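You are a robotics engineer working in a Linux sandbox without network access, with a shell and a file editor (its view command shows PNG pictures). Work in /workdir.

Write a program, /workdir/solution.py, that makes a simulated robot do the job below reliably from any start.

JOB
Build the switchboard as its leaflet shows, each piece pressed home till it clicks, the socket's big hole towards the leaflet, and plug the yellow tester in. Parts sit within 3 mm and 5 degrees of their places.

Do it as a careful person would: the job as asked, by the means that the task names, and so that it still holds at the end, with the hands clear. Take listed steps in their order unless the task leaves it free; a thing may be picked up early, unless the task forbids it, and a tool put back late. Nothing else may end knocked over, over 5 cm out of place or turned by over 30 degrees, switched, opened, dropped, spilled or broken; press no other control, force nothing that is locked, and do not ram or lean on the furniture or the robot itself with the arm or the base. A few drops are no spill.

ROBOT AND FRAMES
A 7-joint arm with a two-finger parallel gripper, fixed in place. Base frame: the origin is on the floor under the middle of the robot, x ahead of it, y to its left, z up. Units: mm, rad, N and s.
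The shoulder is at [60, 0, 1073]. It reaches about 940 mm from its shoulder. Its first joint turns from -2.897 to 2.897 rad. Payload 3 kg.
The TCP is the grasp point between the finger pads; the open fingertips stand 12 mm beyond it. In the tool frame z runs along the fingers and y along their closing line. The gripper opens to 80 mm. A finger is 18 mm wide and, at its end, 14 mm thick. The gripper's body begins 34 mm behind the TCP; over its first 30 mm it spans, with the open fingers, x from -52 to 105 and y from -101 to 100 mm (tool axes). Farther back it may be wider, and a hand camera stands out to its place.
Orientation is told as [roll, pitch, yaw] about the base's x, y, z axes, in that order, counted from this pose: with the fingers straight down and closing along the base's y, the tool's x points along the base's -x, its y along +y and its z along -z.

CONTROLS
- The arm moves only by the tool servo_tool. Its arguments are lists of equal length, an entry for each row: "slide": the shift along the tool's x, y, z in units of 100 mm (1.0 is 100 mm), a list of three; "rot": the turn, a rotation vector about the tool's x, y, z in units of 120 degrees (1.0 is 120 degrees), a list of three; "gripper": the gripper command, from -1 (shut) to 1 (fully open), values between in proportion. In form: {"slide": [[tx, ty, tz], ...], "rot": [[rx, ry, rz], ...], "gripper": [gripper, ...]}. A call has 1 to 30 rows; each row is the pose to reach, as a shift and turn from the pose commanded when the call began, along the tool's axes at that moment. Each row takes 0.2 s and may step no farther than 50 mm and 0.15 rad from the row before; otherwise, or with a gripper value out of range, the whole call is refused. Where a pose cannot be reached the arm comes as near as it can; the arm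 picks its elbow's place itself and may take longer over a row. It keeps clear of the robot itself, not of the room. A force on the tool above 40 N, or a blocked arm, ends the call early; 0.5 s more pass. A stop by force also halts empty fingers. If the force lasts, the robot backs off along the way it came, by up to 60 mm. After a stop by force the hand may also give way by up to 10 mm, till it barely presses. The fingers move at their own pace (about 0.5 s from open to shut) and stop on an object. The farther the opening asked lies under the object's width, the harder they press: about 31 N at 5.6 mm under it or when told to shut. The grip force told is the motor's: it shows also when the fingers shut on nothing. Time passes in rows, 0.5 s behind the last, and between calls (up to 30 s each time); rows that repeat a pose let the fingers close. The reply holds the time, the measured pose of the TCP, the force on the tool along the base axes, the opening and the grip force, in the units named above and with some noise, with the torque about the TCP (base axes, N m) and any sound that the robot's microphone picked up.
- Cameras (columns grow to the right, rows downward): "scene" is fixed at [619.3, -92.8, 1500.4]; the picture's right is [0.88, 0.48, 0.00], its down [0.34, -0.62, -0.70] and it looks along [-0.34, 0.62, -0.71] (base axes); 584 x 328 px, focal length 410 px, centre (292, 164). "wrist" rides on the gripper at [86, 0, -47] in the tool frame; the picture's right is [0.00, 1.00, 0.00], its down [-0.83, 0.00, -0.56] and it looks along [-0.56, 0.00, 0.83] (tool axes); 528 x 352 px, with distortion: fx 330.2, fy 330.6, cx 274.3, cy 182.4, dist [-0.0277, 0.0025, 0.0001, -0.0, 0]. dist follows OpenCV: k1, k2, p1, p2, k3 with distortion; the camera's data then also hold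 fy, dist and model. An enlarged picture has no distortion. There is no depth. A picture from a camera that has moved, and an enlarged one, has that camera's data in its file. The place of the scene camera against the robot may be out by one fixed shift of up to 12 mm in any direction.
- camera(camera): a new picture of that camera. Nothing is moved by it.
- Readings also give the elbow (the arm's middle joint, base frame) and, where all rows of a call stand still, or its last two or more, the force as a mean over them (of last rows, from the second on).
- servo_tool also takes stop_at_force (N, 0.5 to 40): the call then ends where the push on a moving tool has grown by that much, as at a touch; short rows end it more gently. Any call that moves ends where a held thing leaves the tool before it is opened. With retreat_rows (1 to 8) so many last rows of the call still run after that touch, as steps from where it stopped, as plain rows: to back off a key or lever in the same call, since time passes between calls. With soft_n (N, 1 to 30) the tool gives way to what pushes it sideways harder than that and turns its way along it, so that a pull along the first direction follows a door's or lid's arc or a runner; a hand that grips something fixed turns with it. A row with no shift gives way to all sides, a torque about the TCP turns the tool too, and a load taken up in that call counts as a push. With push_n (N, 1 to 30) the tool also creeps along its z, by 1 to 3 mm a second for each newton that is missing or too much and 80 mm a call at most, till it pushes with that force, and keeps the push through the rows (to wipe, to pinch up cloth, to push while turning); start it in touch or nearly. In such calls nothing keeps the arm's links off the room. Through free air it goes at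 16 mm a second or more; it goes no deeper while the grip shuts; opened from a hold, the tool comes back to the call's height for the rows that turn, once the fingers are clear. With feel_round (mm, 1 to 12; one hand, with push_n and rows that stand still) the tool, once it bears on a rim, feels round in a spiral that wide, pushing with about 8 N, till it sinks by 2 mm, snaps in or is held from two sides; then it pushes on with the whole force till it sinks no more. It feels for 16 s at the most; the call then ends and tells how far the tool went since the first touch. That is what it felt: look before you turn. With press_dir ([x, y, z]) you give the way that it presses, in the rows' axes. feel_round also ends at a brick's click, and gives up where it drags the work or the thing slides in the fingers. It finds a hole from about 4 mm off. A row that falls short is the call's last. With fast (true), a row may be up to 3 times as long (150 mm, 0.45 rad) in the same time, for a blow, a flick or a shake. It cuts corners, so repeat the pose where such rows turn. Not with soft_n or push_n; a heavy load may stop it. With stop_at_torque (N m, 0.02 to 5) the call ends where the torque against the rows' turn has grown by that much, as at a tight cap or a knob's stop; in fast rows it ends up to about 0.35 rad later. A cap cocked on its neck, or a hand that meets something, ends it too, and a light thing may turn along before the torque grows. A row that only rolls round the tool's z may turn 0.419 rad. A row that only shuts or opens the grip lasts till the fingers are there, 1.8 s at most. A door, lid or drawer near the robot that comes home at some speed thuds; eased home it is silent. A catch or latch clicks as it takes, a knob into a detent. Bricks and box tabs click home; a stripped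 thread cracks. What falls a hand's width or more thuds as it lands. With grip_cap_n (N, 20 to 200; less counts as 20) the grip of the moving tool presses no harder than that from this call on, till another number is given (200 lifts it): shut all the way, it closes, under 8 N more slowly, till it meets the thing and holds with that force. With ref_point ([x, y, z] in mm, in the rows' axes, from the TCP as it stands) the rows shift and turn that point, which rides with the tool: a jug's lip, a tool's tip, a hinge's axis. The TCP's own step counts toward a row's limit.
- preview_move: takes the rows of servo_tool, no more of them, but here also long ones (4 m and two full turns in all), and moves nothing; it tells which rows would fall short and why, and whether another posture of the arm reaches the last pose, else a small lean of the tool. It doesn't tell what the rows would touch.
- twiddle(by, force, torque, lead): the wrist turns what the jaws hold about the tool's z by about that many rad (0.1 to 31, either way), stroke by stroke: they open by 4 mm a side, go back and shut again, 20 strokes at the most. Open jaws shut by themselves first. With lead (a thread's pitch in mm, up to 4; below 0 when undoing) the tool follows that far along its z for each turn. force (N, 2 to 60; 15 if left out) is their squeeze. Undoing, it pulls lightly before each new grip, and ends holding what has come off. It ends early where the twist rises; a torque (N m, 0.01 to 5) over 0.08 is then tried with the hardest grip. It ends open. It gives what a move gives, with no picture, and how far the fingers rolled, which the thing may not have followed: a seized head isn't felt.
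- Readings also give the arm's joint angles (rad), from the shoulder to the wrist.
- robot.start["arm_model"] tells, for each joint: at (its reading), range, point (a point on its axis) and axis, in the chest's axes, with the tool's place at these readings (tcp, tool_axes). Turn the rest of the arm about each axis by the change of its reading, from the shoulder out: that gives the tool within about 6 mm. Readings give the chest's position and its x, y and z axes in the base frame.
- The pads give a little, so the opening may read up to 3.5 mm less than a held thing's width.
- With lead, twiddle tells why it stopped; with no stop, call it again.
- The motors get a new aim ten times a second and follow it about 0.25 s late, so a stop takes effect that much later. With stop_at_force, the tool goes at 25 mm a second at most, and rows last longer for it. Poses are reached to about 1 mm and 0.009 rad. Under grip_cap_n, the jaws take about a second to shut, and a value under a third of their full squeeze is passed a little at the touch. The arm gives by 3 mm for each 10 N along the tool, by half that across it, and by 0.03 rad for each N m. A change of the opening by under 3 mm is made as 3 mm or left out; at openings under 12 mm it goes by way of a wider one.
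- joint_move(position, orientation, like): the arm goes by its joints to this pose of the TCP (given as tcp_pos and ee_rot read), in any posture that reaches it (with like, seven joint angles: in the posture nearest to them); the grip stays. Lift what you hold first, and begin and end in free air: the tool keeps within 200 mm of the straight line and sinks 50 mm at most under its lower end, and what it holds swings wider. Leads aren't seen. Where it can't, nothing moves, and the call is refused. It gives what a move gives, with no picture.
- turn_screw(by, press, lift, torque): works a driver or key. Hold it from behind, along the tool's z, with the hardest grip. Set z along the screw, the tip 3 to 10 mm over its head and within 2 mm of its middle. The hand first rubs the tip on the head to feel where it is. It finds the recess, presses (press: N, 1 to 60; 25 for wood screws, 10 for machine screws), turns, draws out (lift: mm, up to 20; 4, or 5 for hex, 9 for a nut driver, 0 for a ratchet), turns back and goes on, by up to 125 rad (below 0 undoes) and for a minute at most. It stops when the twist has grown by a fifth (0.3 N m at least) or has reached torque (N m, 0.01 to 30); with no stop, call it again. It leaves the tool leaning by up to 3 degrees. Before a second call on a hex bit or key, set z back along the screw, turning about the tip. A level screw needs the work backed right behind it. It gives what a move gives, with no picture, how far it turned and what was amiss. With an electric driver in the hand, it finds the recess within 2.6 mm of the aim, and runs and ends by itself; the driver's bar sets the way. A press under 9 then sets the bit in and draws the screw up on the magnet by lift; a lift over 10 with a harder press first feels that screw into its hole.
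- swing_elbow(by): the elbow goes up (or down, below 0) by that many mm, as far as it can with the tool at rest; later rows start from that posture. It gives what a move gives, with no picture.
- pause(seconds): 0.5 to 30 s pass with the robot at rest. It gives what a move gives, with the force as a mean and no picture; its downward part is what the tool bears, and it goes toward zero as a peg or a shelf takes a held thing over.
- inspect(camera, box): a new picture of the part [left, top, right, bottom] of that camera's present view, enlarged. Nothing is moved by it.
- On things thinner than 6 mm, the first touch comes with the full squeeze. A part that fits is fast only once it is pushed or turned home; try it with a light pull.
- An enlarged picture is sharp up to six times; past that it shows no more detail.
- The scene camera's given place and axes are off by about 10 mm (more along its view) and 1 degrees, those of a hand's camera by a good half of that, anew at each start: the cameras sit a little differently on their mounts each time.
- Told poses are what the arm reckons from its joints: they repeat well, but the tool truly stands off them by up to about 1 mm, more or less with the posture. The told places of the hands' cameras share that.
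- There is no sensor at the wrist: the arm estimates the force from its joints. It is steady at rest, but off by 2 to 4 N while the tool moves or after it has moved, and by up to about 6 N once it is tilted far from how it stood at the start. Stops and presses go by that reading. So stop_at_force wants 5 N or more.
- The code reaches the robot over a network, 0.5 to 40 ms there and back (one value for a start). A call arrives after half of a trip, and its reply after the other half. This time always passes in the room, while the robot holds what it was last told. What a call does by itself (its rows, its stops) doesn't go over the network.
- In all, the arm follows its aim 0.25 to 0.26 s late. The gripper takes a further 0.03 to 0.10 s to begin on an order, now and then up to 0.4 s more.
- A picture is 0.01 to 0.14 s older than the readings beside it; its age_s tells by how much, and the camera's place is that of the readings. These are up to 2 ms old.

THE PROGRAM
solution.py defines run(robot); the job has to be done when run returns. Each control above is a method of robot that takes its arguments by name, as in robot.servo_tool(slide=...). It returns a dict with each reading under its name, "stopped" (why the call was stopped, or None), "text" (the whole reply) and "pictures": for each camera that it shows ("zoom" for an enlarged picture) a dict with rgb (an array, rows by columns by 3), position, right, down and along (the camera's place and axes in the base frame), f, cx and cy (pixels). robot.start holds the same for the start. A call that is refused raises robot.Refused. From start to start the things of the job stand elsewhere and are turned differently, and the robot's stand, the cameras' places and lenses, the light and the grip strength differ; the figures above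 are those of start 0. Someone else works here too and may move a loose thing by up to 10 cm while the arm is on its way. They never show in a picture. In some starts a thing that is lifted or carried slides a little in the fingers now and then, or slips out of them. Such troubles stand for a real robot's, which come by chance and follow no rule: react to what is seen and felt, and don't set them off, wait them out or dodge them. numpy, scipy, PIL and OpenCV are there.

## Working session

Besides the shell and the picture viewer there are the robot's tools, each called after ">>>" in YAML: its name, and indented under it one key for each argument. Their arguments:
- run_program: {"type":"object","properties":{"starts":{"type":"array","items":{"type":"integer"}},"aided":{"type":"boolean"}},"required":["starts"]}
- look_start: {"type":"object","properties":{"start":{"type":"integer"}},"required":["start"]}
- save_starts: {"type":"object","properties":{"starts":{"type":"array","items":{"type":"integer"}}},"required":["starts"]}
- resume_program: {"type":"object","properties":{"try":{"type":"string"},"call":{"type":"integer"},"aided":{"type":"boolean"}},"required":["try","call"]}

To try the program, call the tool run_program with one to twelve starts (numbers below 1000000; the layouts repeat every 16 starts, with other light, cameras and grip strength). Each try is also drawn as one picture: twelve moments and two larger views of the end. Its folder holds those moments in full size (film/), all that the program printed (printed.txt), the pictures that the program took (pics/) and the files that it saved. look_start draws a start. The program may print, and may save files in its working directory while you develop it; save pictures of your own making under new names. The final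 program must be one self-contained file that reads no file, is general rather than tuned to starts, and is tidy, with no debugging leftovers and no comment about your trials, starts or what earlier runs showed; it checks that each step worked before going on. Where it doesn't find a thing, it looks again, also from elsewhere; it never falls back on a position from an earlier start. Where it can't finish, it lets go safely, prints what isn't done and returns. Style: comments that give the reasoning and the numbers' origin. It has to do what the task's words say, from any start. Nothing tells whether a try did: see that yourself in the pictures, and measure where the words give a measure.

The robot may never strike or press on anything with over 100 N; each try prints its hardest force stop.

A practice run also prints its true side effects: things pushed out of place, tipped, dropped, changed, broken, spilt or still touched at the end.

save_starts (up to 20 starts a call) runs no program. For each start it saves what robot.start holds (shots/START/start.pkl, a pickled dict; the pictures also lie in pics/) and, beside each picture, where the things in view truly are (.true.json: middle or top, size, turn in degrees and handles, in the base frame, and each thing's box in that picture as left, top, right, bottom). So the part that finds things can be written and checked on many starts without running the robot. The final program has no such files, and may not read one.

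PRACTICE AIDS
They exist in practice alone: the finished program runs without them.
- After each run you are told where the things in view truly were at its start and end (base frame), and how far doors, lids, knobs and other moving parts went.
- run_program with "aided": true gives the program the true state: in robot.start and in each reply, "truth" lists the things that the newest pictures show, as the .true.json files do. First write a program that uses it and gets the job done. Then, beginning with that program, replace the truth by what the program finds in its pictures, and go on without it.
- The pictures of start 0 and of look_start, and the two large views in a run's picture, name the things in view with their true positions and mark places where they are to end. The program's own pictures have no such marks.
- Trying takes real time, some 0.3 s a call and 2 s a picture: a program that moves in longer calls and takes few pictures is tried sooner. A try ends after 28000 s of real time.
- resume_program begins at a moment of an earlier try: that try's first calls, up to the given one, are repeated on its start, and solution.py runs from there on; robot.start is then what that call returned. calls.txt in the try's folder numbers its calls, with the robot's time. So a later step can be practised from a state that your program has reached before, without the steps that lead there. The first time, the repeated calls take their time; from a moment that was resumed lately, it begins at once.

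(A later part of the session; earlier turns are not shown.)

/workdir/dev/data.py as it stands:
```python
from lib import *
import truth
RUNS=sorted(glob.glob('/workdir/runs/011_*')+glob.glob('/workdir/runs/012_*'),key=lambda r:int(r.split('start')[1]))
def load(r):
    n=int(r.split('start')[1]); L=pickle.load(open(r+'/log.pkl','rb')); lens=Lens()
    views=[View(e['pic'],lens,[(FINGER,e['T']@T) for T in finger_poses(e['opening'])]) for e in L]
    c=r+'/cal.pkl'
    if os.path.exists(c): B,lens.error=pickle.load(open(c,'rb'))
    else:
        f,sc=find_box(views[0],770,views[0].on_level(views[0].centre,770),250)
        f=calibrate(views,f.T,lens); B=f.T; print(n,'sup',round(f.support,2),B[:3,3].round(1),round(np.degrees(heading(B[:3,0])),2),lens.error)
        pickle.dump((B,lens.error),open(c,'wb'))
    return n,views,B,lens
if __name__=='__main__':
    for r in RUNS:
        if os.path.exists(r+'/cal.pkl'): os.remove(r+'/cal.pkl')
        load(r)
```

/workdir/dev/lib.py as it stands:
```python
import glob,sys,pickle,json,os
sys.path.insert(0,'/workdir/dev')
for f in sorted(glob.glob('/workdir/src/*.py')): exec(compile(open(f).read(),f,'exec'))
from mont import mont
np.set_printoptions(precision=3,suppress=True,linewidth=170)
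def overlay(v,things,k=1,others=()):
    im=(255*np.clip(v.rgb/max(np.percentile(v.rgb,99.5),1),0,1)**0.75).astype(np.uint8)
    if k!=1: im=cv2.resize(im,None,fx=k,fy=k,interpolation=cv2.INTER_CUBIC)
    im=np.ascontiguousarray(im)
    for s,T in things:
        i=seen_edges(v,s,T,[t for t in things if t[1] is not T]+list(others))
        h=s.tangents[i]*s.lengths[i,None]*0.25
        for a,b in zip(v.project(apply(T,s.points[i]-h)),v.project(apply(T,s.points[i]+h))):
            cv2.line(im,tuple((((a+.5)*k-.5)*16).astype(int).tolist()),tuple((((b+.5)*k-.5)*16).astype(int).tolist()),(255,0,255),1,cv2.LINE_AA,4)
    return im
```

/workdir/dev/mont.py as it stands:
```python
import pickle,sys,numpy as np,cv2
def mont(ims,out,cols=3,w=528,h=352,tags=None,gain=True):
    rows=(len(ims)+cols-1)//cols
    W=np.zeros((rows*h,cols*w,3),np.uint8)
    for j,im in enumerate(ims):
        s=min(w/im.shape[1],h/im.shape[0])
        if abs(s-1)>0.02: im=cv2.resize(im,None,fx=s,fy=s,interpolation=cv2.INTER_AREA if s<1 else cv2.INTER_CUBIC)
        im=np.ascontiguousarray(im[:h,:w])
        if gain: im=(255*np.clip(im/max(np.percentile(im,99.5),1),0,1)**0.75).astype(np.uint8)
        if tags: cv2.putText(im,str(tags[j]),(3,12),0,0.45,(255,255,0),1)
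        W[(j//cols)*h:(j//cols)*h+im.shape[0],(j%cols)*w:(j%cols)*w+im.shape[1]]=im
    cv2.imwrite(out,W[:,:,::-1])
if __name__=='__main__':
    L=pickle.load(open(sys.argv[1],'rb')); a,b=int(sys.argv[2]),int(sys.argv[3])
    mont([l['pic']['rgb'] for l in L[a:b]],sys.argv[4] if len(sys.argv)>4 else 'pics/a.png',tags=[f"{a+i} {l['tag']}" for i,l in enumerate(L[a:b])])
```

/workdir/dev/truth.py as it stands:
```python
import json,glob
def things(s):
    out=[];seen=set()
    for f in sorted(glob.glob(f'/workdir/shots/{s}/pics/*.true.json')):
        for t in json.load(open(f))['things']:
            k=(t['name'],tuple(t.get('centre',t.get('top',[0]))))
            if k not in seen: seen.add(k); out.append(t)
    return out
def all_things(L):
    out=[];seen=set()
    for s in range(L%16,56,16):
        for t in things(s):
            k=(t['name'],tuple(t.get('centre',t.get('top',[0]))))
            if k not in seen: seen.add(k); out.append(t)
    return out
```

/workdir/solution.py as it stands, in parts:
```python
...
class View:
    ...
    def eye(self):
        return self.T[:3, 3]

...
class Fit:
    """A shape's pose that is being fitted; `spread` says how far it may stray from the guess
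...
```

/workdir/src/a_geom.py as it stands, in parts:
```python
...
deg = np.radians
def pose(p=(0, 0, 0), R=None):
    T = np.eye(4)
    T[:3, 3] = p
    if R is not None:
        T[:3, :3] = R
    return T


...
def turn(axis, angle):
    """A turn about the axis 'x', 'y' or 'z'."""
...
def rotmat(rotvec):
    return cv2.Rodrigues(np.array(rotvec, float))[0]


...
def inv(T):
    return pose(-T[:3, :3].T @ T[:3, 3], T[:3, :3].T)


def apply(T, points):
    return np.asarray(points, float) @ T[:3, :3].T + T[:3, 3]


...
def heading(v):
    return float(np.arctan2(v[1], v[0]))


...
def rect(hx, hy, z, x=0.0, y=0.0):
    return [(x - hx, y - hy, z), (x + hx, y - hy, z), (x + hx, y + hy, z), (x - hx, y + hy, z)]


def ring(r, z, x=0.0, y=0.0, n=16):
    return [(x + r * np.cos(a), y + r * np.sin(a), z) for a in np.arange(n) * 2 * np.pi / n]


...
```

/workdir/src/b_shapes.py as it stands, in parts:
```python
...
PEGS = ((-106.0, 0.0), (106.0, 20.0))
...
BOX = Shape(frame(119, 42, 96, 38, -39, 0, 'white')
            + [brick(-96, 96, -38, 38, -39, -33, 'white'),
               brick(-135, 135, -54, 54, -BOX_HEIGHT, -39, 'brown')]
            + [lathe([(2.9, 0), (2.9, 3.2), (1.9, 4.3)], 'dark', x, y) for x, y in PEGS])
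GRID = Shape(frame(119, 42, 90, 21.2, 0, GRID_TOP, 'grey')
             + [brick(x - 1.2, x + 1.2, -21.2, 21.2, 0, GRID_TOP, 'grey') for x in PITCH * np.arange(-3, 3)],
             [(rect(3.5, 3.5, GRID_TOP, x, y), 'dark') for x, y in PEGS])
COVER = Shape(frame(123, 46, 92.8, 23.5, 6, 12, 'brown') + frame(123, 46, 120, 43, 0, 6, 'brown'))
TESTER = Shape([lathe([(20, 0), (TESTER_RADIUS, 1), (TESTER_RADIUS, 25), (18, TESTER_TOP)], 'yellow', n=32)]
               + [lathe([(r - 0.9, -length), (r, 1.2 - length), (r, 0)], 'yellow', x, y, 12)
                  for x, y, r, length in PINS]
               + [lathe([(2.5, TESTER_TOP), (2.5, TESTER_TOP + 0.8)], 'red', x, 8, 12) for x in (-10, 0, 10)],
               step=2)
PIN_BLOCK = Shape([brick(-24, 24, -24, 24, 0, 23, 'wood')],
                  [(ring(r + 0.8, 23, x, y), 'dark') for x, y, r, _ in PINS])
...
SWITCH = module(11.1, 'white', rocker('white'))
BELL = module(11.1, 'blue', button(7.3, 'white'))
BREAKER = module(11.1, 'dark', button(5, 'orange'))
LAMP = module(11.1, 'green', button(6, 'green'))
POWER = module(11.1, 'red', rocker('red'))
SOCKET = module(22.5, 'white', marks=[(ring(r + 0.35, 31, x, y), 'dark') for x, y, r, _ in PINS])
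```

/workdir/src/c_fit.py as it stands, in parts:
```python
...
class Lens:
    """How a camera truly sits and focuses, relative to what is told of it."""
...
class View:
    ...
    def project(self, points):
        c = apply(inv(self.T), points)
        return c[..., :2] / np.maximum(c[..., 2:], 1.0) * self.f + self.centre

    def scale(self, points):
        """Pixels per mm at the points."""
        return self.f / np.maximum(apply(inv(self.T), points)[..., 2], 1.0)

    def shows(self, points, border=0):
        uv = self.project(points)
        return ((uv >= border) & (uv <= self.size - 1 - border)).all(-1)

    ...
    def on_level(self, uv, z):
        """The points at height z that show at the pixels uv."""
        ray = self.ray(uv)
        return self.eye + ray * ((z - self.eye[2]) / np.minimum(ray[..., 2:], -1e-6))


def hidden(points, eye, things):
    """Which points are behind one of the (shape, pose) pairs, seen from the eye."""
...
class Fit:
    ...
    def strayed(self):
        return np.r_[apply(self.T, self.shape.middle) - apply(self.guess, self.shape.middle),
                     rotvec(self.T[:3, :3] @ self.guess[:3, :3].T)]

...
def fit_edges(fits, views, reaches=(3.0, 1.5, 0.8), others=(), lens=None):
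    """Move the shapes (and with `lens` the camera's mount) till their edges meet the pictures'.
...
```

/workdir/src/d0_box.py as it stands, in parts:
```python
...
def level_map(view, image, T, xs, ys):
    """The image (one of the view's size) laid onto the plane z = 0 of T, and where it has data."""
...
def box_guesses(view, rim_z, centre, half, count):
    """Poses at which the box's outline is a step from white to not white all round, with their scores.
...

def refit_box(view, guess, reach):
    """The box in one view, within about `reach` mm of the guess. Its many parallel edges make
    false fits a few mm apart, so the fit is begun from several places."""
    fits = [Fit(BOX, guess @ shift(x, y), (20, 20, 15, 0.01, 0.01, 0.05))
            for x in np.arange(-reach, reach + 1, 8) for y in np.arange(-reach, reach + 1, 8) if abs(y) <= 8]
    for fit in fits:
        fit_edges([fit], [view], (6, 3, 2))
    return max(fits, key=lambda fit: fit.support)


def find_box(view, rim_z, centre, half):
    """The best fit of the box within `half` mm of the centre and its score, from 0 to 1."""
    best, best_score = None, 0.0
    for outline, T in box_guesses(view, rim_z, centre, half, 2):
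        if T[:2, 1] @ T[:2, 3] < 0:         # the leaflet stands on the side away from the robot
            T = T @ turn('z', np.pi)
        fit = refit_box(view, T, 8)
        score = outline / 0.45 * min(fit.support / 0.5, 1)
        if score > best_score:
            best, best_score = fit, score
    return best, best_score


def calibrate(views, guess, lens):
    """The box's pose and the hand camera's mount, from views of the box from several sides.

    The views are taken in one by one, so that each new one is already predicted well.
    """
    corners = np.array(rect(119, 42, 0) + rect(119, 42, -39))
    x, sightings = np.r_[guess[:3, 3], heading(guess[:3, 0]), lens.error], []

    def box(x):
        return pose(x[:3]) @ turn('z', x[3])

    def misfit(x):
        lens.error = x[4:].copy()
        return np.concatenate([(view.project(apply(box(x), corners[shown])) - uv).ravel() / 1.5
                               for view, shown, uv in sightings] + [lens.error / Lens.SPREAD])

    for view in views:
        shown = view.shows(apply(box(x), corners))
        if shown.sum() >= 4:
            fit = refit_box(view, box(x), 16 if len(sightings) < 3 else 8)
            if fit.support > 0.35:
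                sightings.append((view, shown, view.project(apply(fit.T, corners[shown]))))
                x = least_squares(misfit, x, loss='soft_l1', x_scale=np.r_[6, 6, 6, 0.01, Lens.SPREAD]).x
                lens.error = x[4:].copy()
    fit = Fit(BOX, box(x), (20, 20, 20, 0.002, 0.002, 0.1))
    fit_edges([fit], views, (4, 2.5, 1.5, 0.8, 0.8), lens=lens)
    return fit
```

View /tmp/a.png

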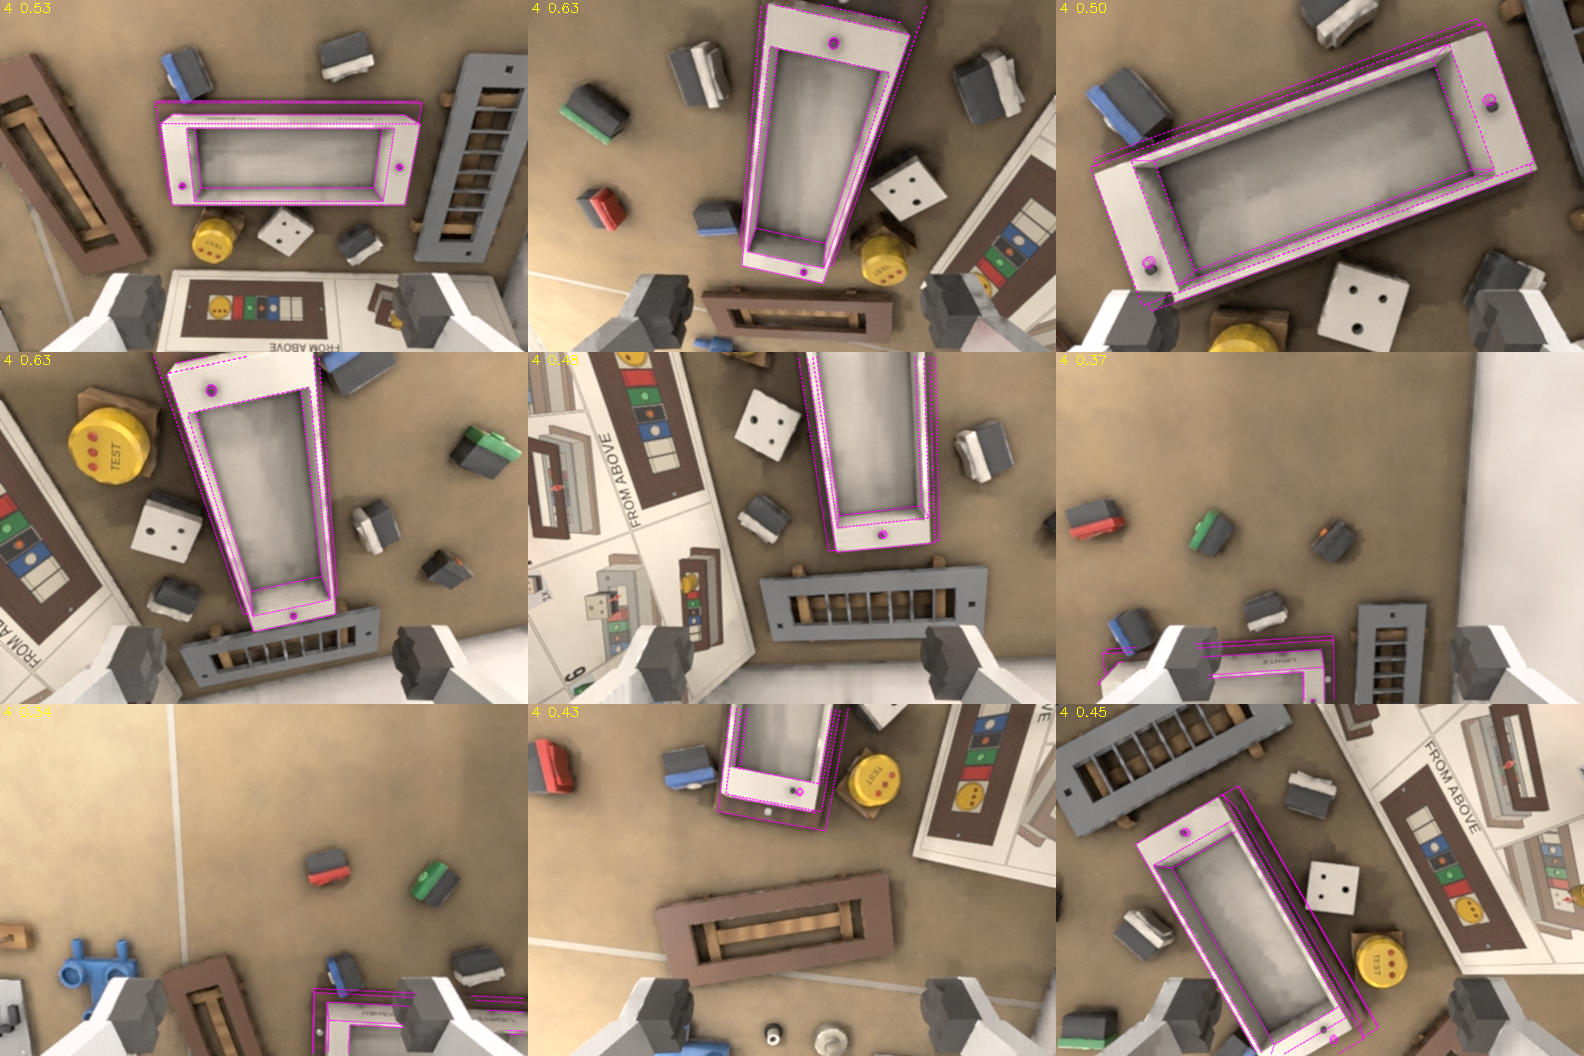

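```bash
cd /workdir; python - <<'E'
p='/workdir/src/d0_box.py'
s=open(p).read()
s=s[:s.index('def refit_box')]+'''def find_box(view, rim_z, centre, half):
    """The best fit of the box within `half` mm of the centre and its score, from 0 to 1."""
    best, best_score = None, 0.0
    for outline, T in box_guesses(view, rim_z, centre, half, 3):
        if T[:2, 1] @ T[:2, 3] < 0:         # the leaflet stands on the side away from the robot
            T = T @ turn('z', np.pi)
        fit = Fit(BOX, T, (20, 20, 10, 0.01, 0.01, 0.1))
        fit_edges([fit], [view], (5, 3, 2))
        score = outline / 0.45 * min(fit.support / 0.5, 1)
        if score > best_score:
            best, best_score = fit.T, score
    return best, best_score


def peg_pixel(view, guess):
    """Where a dark dot with white all round shows within 22 mm of the guessed point, or None."""
    xs = np.arange(-32, 32.1, 0.5)
    grey, valid = level_map(view, view.smooth.mean(2), pose(guess), xs, xs)
    grey = cv2.GaussianBlur(grey, (0, 0), 2)
    around = np.min([np.roll(grey, (int(round(y)), int(round(x))), (0, 1)) for x, y, _ in ring(13, 0)], axis=0)
    dot = (around - grey) * (np.hypot(xs, xs[:, None] ) < 22) * ndimage.binary_erosion(valid, iterations=14)
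    if dot.max() < 0.2 * np.percentile(grey, 90):
        return None
    blobs = ndimage.label(dot > 0.5 * dot.max())[0]
    i, j = ndimage.center_of_mass(blobs == blobs.flat[dot.argmax()])
    return view.project(guess + [xs[0] + 0.5 * j, xs[0] + 0.5 * i, 0])


def calibrate(views, guess, lens):
    """The box's pose and the hand camera's mount, from views of the box from several sides.

    The box's many parallel edges allow false fits a few mm apart, so its two pegs come first.
    The views are taken in one by one, so that each new one is already predicted well.
    """
    x, sightings = np.r_[guess[:3, 3], heading(guess[:3, 0]), lens.error], []
    first, spread = x.copy(), np.r_[20, 20, 20, 0.05, Lens.SPREAD]

    def box(x):
        return pose(x[:3]) @ turn('z', x[3])

    def misfit(x):
        lens.error = x[4:].copy()
        return np.concatenate([(view.project(apply(box(x), peg)) - uv) / 0.7 for view, peg, uv in sightings]
                              + [(x - first) / spread])

    for view, peg in itertools.product(views, [(*peg, 2.0) for peg in PEGS]):
        uv = peg_pixel(view, apply(box(x), peg))
        if uv is not None:
            sightings.append((view, peg, uv))
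            x = least_squares(misfit, x, loss='soft_l1', x_scale=spread).x
            lens.error = x[4:].copy()
    fit = Fit(BOX, box(x), (20, 20, 20, 0.002, 0.002, 0.1))
    fit_edges([fit], views, (2.5, 1.5, 0.8, 0.8), lens=lens)
    return fit
'''
open(p,'w').write(s.replace('xs[:, None] )','xs[:, None])'))
E
sed -i 's/calibrate(views,f.T/calibrate(views,f/' dev/data.py; time python dev/data.py
```

```text
0 sup 0.62 [406.9 611.1 770.1] -45.03 [-1.112 -7.947  5.707  0.003  0.009  0.008  0.001]
1 sup 0.56 [670.5  95.9 770. ] -89.92 [-1.191  0.533 -7.268  0.008 -0.     0.004 -0.008]
2 sup 0.6 [720.4 144.3 770.2] -89.93 [ 0.403  0.245  6.925 -0.008  0.001 -0.005 -0.001]
3 sup 0.62 [ 646.2 -370.7  769.6] -135.03 [ 3.077 -0.604 -9.769  0.003 -0.005 -0.004  0.005]
4 sup 0.55 [670.4 195.3 770.9] -89.8 [ -2.008   1.342 -12.853  -0.006   0.005  -0.003  -0.002]
5 sup 0.55 [477.6 611.9 770.7] -45.07 [ -2.027   5.307 -11.204  -0.004   0.003  -0.003  -0.002]
6 sup 0.51 [719.7 144.4 771. ] -89.96 [ 0.473  3.121  4.587  0.003 -0.008 -0.003 -0.   ]
7 sup 0.51 [669.7 295.6 770.1] -89.91 [ 5.147 -0.226  0.024  0.001  0.002  0.003 -0.007]
24 sup 0.52 [720.1 294.9 770.1] -89.96 [-4.897 -3.733 -4.126 -0.003 -0.007 -0.006 -0.001]
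25 sup 0.56 [720.1  95.6 769.8] -89.95 [-6.547 -3.828  3.8   -0.01   0.001  0.001 -0.003]
26 sup 0.54 [770.  145.1 771.5] -89.91 [ 1.118  2.32  -3.99   0.01  -0.009 -0.004 -0.008]
27 sup 0.58 [478.1 540.9 770.1] -45.04 [ 2.714  6.059  0.646 -0.002  0.001  0.003  0.004]
28 sup 0.61 [670.3 244.5 769.9] -90.01 [-0.987  3.834  3.405  0.001 -0.001 -0.    -0.   ]
29 sup 0.62 [669.5 294.7 770.2] -90.05 [ 7.563  4.561 -3.012 -0.003 -0.006  0.009 -0.003]
30 sup 0.63 [669.5 194.7 770.5] -89.97 [ 2.838  3.659 -4.288 -0.011 -0.002  0.004 -0.007]
31 sup 0.58 [406.7 611.1 770.3] -45.0 [ 6.046 -0.036 13.904 -0.002 -0.017 -0.001  0.006]
real	0m10.152s
user	0m10.229s
sys	0m0.120s
```

```bash
cd /workdir; cat >> dev/data.py <<'E'
SH={'module grid':GRID,'light switch':SWITCH,'bell button':BELL,'circuit breaker':BREAKER,'pilot lamp module':LAMP,'power switch':POWER,'three-pin module':SOCKET,'cover plate':COVER,'socket tester':TESTER,'pin block':PIN_BLOCK}
def true_poses(r):
    c=r+'/true.pkl'
    if os.path.exists(c): return pickle.load(open(c,'rb'))
    n,views,B,lens=load(r); out=[]
    for t in truth.all_things(n):
        if t['name'] not in SH: continue
        s=SH[t['name']]
        if any(nm==t['name'] and np.linalg.norm(apply(T,s.middle)-t['centre'])<8 for nm,T,_ in out): continue
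        yaw,tilt=deg(t['yaw']),deg(t['tilt'])
        if tilt==0: Rs=[turn('z',yaw)]
        elif s in (COVER,) or (s is TESTER and tilt<1): Rs=[pose(R=rotmat([tilt*np.cos(a),tilt*np.sin(a),0]))@turn('z',yaw) for a in deg(np.arange(0,360,30))]
        elif s is TESTER: Rs=[turn('z',a)@turn('y',tilt)@turn('z',b) for a in deg(np.arange(0,360,30)) for b in deg(np.arange(0,360,45))]
        else: Rs=[turn('z',yaw+a)@turn('y',k*tilt) for a in (0,np.pi) for k in (1,-1)]
        fits=[]
        near=sorted([v for v in views if v.shows(np.array(t['centre']),15) and not hidden(np.array([t['centre']])+[0,0,10],v.eye,[(BOX,B)]+v.screens)[0]],key=lambda v:-v.scale(np.array(t['centre'])))[:4]
        for R in Rs:
            f=Fit(s,pose(t['centre'])@R@pose(-s.middle),(1.5,1.5,1.5,.15,.15,.15) if s is TESTER else (1.5,1.5,1.5,.03,.03,.03)); fit_edges([f],near,(3,1.5,1),[(BOX,B)]); fits.append(f)
        f=max(fits,key=lambda f:f.support); out.append((t['name'],f.T,f.support))
        print(n,t['name'],t['tilt'],round(f.support,2),len(near),f.strayed()[:3].round(1),end='; ') if f.support<0.5 else None
    pickle.dump(out,open(c,'wb')); return out
E
cat > /tmp/t.py <<'E'
import sys; sys.path.insert(0,'/workdir/dev')
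from data import *
for r in RUNS: print(len(true_poses(r)))
E
time python /tmp/t.py
```

```text
0 light switch 86 0.49 2 [-0.  -0.8 -0.4]; 0 circuit breaker 86 0.44 2 [ 0.4 -0.1 -0.5]; 0 cover plate 0 0.48 4 [ 0.  -0.4  0.2]; 0 socket tester 12 0.41 4 [-0.1 -0.3  0.5]; 11
1 module grid 0 0.45 4 [0.3 1.2 0.1]; 1 light switch 86 0.4 3 [0.8 0.9 0.1]; 1 light switch 86 0.38 3 [ 0.4  0.1 -0.7]; 1 bell button 86 0.47 4 [-0.4  1.2 -0.3]; 1 circuit breaker 86 0.43 2 [ 0.5  0.1 -0.7]; 1 pilot lamp module 86 0.44 4 [ 0.9  1.1 -1.1]; 1 power switch 86 0.45 4 [ 0.3  1.4 -0.8]; 1 cover plate 4 0.5 3 [-0.  -0.1 -2.6]; 1 socket tester 90 0.37 4 [ 1.2  0.8 -0.1]; 10
2 light switch 86 0.42 2 [-0.1 -0.4 -0.4]; 2 circuit breaker 86 0.39 2 [ 0.1 -0.2 -1. ]; 2 pilot lamp module 86 0.45 4 [ 0.  -0.6 -0.3]; 2 power switch 86 0.38 4 [ 1.1 -0.4 -0.5]; 2 cover plate 3 0.44 3 [ 1.1 -0.6  0. ]; 2 socket tester 90 0.28 4 [-0.5  0.1  0.8]; 10
3 light switch 86 0.44 4 [-0.4  0.7 -0.3]; 3 circuit breaker 86 0.46 4 [-0.9  0.3 -0.6]; 3 socket tester 28 0.4 4 [-1.   1.3  0.1]; 10
4 module grid 0 0.46 4 [-0.4  0.4  1.1]; 4 light switch 86 0.47 4 [-0.   0.2 -0.4]; 4 light switch 86 0.37 4 [-0.1  0.1  0.6]; 4 bell button 86 0.49 4 [0.1 0.3 0.3]; 4 circuit breaker 86 0.39 2 [-0.1  0.2 -0.9]; 4 pilot lamp module 86 0.4 4 [ 0.1 -0.6  0.5]; 4 power switch 86 0.43 4 [ 0.1 -0.6  0.2]; 4 three-pin module 0 0.46 4 [0.6 0.9 0.7]; 4 cover plate 0 0.46 3 [1.7 0.3 0.8]; 4 socket tester 0 0.38 4 [0.1 0.9 0.6]; 10
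5 light switch 86 0.49 2 [0.6 1.1 1.4]; 5 bell button 86 0.43 4 [-0.1  0.9  1. ]; 5 power switch 86 0.47 4 [-0.   1.2  0.6]; 5 cover plate 0 0.5 4 [ 0.8  0.2 -0.6]; 5 socket tester 5 0.36 4 [0.8 1.2 0.9]; 5 pin block 0 0.42 4 [0.1 0.9 1.4]; 11
6 module grid 0 0.44 4 [-0.7  0.1  0.4]; 6 light switch 86 0.41 4 [ 0.1 -0.2 -0.2]; 6 light switch 0 0.41 4 [-0.2  0.1  1.1]; 6 bell button 0 0.41 4 [-0.7  0.3  0.2]; 6 circuit breaker 86 0.37 1 [0.3 0.5 0.2]; 6 pilot lamp module 86 0.4 4 [-0.6 -0.1  0.6]; 6 power switch 86 0.39 3 [-0.1  0.1  0.1]; 6 three-pin module 0 0.43 2 [-1.1 -0.   1.3]; 6 cover plate 3 0.43 4 [ 0.4 -0.6 -0.6]; 6 socket tester 0 0.4 4 [-1.  -0.5  0.6]; 6 pin block 0 0.31 4 [-0.   0.1  1. ]; 11
7 module grid 0 0.44 4 [-0.6  0.1  1.7]; 7 light switch 86 0.46 4 [-0.3  0.7  0.4]; 7 light switch 86 0.46 4 [-0.9  1.4  0.6]; 7 circuit breaker 86 0.36 4 [-0.2  0.7 -0.4]; 7 pilot lamp module 86 0.46 4 [-0.3  1.  -0.5]; 7 power switch 86 0.43 4 [-0.8  0.3 -0.8]; 7 cover plate 0 0.45 3 [-0.2  0.6 -0.2]; 7 socket tester 90 0.33 4 [-0.2 -0.3 -0.5]; 11
24 module grid 0 0.48 3 [-0.2  0.4 -0.9]; 24 light switch 86 0.43 4 [0.5 0.3 0.4]; 24 light switch 86 0.37 3 [ 0.4 -0.5 -0.3]; 24 bell button 0 0.42 4 [-0.6 -0.2 -0.1]; 24 circuit breaker 86 0.33 4 [ 0.4 -0.5 -0.7]; 24 power switch 86 0.44 4 [-0.4 -0.  -0.2]; 24 cover plate 4 0.49 2 [-0.5 -0.   0.1]; 24 socket tester 90 0.32 4 [ 0.2 -0.2  0.4]; 10
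25 light switch 0 0.46 4 [-0.4  1.2 -0.1]; 25 bell button 86 0.49 4 [-0.   1.4 -0.5]; 25 circuit breaker 86 0.35 3 [-0.5  0.8 -0.6]; 25 power switch 86 0.48 2 [-0.7  1.3 -0.4]; 25 cover plate 3 0.5 4 [ 0.3  0.7 -0.8]; 10
26 module grid 0 0.44 4 [ 0.2  2.6 -1.2]; 26 bell button 86 0.44 4 [-0.1 -0.3  0.4]; 26 circuit breaker 86 0.27 3 [-0.1  0.4  1.4]; 26 three-pin module 0 0.44 4 [ 0.2 -0.1  0.4]; 26 cover plate 4 0.43 4 [-1.   0.6  2. ]; 26 socket tester 0 0.38 4 [-0.2 -0.4  0.8]; 10
27 module grid 0 0.5 4 [ 0.9 -0.1 -0.6]; 27 light switch 86 0.46 4 [ 0.6  0.  -0.2]; 27 light switch 86 0.46 3 [ 0.3  0.3 -0.5]; 27 circuit breaker 86 0.48 2 [ 1.1  0.2 -0.9]; 27 pilot lamp module 86 0.41 4 [ 0.6  0.7 -0.3]; 27 power switch 86 0.46 4 [ 0.5 -0.2  0.2]; 27 socket tester 15 0.41 4 [ 1.8 -0.4  0.3]; 10
28 light switch 86 0.46 2 [ 0.1 -0.   0.1]; 28 circuit breaker 86 0.43 4 [ 0.3 -0.4 -0.1]; 28 pilot lamp module 86 0.44 3 [ 0.5 -1.2 -0.8]; 28 cover plate 4 0.49 4 [ 0.3 -1.3 -0.4]; 28 socket tester 0 0.46 4 [-0.2 -0.5  0.4]; 10
29 light switch 86 0.48 4 [-0.4 -0.4  0.4]; 29 circuit breaker 86 0.47 4 [ 0.4 -0.1  0.1]; 29 power switch 86 0.47 2 [-0.7  0.1  0.5]; 29 cover plate 0 0.49 4 [-0.7 -1.   0.1]; 29 socket tester 0 0.47 4 [-1.1 -0.5  0.2]; 10
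30 light switch 0 0.49 3 [-0.6 -0.6  0.3]; 30 circuit breaker 86 0.46 3 [-1.4 -0.5  0.4]; 30 pilot lamp module 86 0.49 4 [-0.3 -0.4  0. ]; 30 power switch 86 0.48 4 [-0.3  0.1 -0.6]; 30 socket tester 90 0.38 4 [-0.4 -0.8  1.1]; 11
31 module grid 0 0.5 4 [ 0.4 -1.   1.1]; 31 light switch 86 0.45 4 [ 0.3 -0.6  0.3]; 31 light switch 86 0.46 4 [ 0. -1. -0.]; 31 cover plate 4 0.44 4 [ 0.1 -1.3 -0.1]; 31 socket tester 90 0.41 2 [ 0.1 -1.2  0.7]; 31 circuit breaker 86 0.39 1 [ 1.  -0.2  0. ]; 10
real	0m48.690s
user	0m48.738s
sys	0m0.124s
```

```bash
cd /workdir; cat > src/d1_paint.py <<'E'


def paint(image, shape, eye, pixels, values):
    """Draw the shape as seen from the eye (in its own axes); `pixels` maps its points to the image's.

    All shapes are stacked along their z, which gives the order of drawing.
    """
    from_above = eye[2] > shape.middle[2]
    patches = [(s.corners, s.colour) for s in sorted(shape.solids, key=lambda s: s.corners[:, 2].mean())]
    for corners, colour in patches + shape.marks if from_above else patches[::-1]:
        outline = cv2.convexHull(np.round(pixels(corners) * 16).astype(np.int32))
        cv2.fillConvexPoly(image, outline, values[colour], shift=4)
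    return image
E
cat > /tmp/t.py <<'E'
import sys; sys.path.insert(0,'/workdir/dev')
from data import *
C=['table','wood','brown','grey','dark','white','blue','green','red','yellow','orange']; val={c:i for i,c in enumerate(C)}
S=[]
rng=np.random.default_rng(0)
for r in RUNS:
    n,views,B,lens=load(r); th=[(BOX,B)]+[(SH[nm],T) for nm,T,_ in true_poses(r)]
    for k,v in enumerate(views):
        lab=np.zeros(v.rgb.shape[:2],np.uint8); who=np.zeros_like(lab)
        uv=np.stack(np.meshgrid(np.arange(v.size[0]),np.arange(v.size[1])),-1)
        P=apply(inv(B),v.on_level(uv,720))
        lab[(P[...,0]<-280)|(P[...,0]>150)|(P[...,1]>155)|(P[...,1]<-320)]=255
        for j,(s,T) in sorted(enumerate(th),key=lambda t:-np.linalg.norm(apply(t[1][1],t[1][0].middle)-v.eye)):
            if s in (GRID,COVER): cv2.fillConvexPoly(lab,cv2.convexHull(v.project(apply(T,rect(125,60,6)+rect(125,60,-14))).astype(np.int32)),255)
            paint(lab,s,apply(inv(T),v.eye),lambda p:v.project(apply(T,p)),val); paint(who,s,apply(inv(T),v.eye),lambda p:v.project(apply(T,p)),{c:j+1 for c in C})
        for s,T in v.screens:
            m=np.zeros_like(lab); paint(m,s,apply(inv(T),v.eye),lambda p:v.project(apply(T,p)),{None:1}); lab[cv2.dilate(m,np.ones((15,15)))>0]=255
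        pure=(cv2.erode(lab,np.ones((5,5)))==cv2.dilate(lab,np.ones((5,5))))
        rimp=apply(B,np.array([(x,y,0) for x in (-113,-100,100,113) for y in (-30,-15,34)])); ok=v.shows(rimp,2)&~hidden(rimp,v.eye,v.screens); u=v.project(rimp[ok]).round().astype(int)
        white=np.median(v.smooth[u[:,1],u[:,0]],0) if len(u) else np.full(3,np.nan)
        for c in range(len(C)):
            i,j=np.nonzero(pure&(lab==c))
            if c in (2,5):
                keep=(who[i,j]!=1)|(rng.random(len(i))<0.05); i,j=i[keep],j[keep]
            if len(i):
                q=rng.choice(len(i),min(len(i),300),replace=False); S.append(dict(n=n,k=k,c=c,rgb=v.smooth[i[q],j[q]],white=white,who=who[i[q],j[q]]))
        if k in(0,4,8) and n in (0,4,5,26): print(n,k,white,np.median(v.smooth[lab==0],0))
pickle.dump(S,open('/tmp/col.pkl','wb'))
E
python /tmp/t.py
cat > /tmp/t2.py <<'E'
import sys; sys.path.insert(0,'/workdir/dev')
from lib import *
S=pickle.load(open('/tmp/col.pkl','rb'))
C=['table','wood','brown','grey','dark','white','blue','green','red','yellow','orange']
cols=[(150,150,0),(255,150,80),(140,50,30),(130,130,170),(0,0,0),(200,200,200),(0,0,255),(0,170,0),(255,0,0),(230,230,0),(255,0,255)]
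W={}
for s in S: W.setdefault(s['n'],[]).append(s['white'])
W={n:np.nanmedian(w,0) for n,w in W.items()}
im=np.full((800,1600,3),255,np.uint8)
F={}
for s in S:
    L=np.log((s['rgb']/W[s['n']])+0.03); f=np.column_stack([L[:,0]-L[:,1],L[:,2]-L[:,1],np.log((s['rgb']/W[s['n']]).mean(1)+.03)]); F.setdefault(s['c'],[]).append(f)
for c in range(len(C)):
    if c not in F: continue
    f=np.vstack(F[c]); print(C[c],len(f),np.median(f,0),np.percentile(f,2,0),np.percentile(f,98,0))
    for a,b,l in f[np.random.permutation(len(f))[:3000]]:
        cv2.circle(im,(int(300+a*300),int(300-b*300)),1,cols[c],-1); cv2.circle(im,(int(1150+(a-b)*200),int(100-l*240)),1,cols[c],-1)
cv2.imwrite('/tmp/a.png',im[...,::-1])
E
python /tmp/t2.py
```

```text
0 0 [163.532 162.902 151.591] [95.514 82.316 62.008]
0 4 [155.813 155.181 145.943] [61.784 53.234 39.268]
0 8 [157.436 156.811 148.494] [60.453 52.139 38.602]
4 0 [157.806 146.657 132.483] [85.99  68.825 49.203]
4 4 [166.28  154.587 139.754] [86.003 69.601 50.422]
4 8 [162.297 151.08  136.863] [67.873 54.263 38.462]
5 0 [182.468 176.516 170.024] [97.517 82.125 64.258]
5 4 [168.558 162.904 157.622] [76.185 63.763 48.765]
5 8 [165.188 159.524 155.223] [69.117 57.665 43.951]
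26 0 [190.583 184.255 171.043] [87.842 73.496 54.541]
26 4 [165.815 160.04  148.076] [80.063 67.012 49.161]
26 8 [162.715 156.33  146.584] [69.755 58.248 42.577]
table 43200 [ 0.14  -0.216 -0.675] [ 0.111 -0.319 -1.602] [ 0.237 -0.162 -0.215]
wood 9535 [ 0.266 -0.348 -0.883] [ 0.207 -0.505 -2.297] [ 0.355 -0.234 -0.556]
brown 31494 [ 0.264 -0.136 -0.894] [ 0.119 -0.299 -1.83 ] [ 0.354 -0.034 -0.432]
grey 26245 [-0.048  0.075 -0.711] [-0.068  0.032 -1.309] [-0.011  0.091 -0.46 ]
dark 42977 [-0.025  0.06  -1.122] [-0.06  -0.122 -2.209] [ 0.105  0.091 -0.675]
white 42890 [ 0.004 -0.009 -0.082] [-0.016 -0.064 -0.996] [0.045 0.03  0.256]
blue 24805 [-0.388  0.507 -0.834] [-0.539  0.19  -1.816] [-0.011  0.578 -0.29 ]
green 26900 [-0.649 -0.4   -0.68 ] [-0.921 -0.548 -1.738] [-0.192 -0.226 -0.26 ]
red 20516 [ 1.006 -0.063 -0.784] [ 0.572 -0.361 -1.825] [ 1.262  0.024 -0.222]
yellow 27793 [ 0.215 -1.061 -0.445] [ 0.116 -1.571 -1.563] [ 0.313 -0.462 -0.072]
orange 348 [ 0.557 -0.687 -0.999] [ 0.452 -1.136 -1.41 ] [ 0.651 -0.415 -0.608]
```

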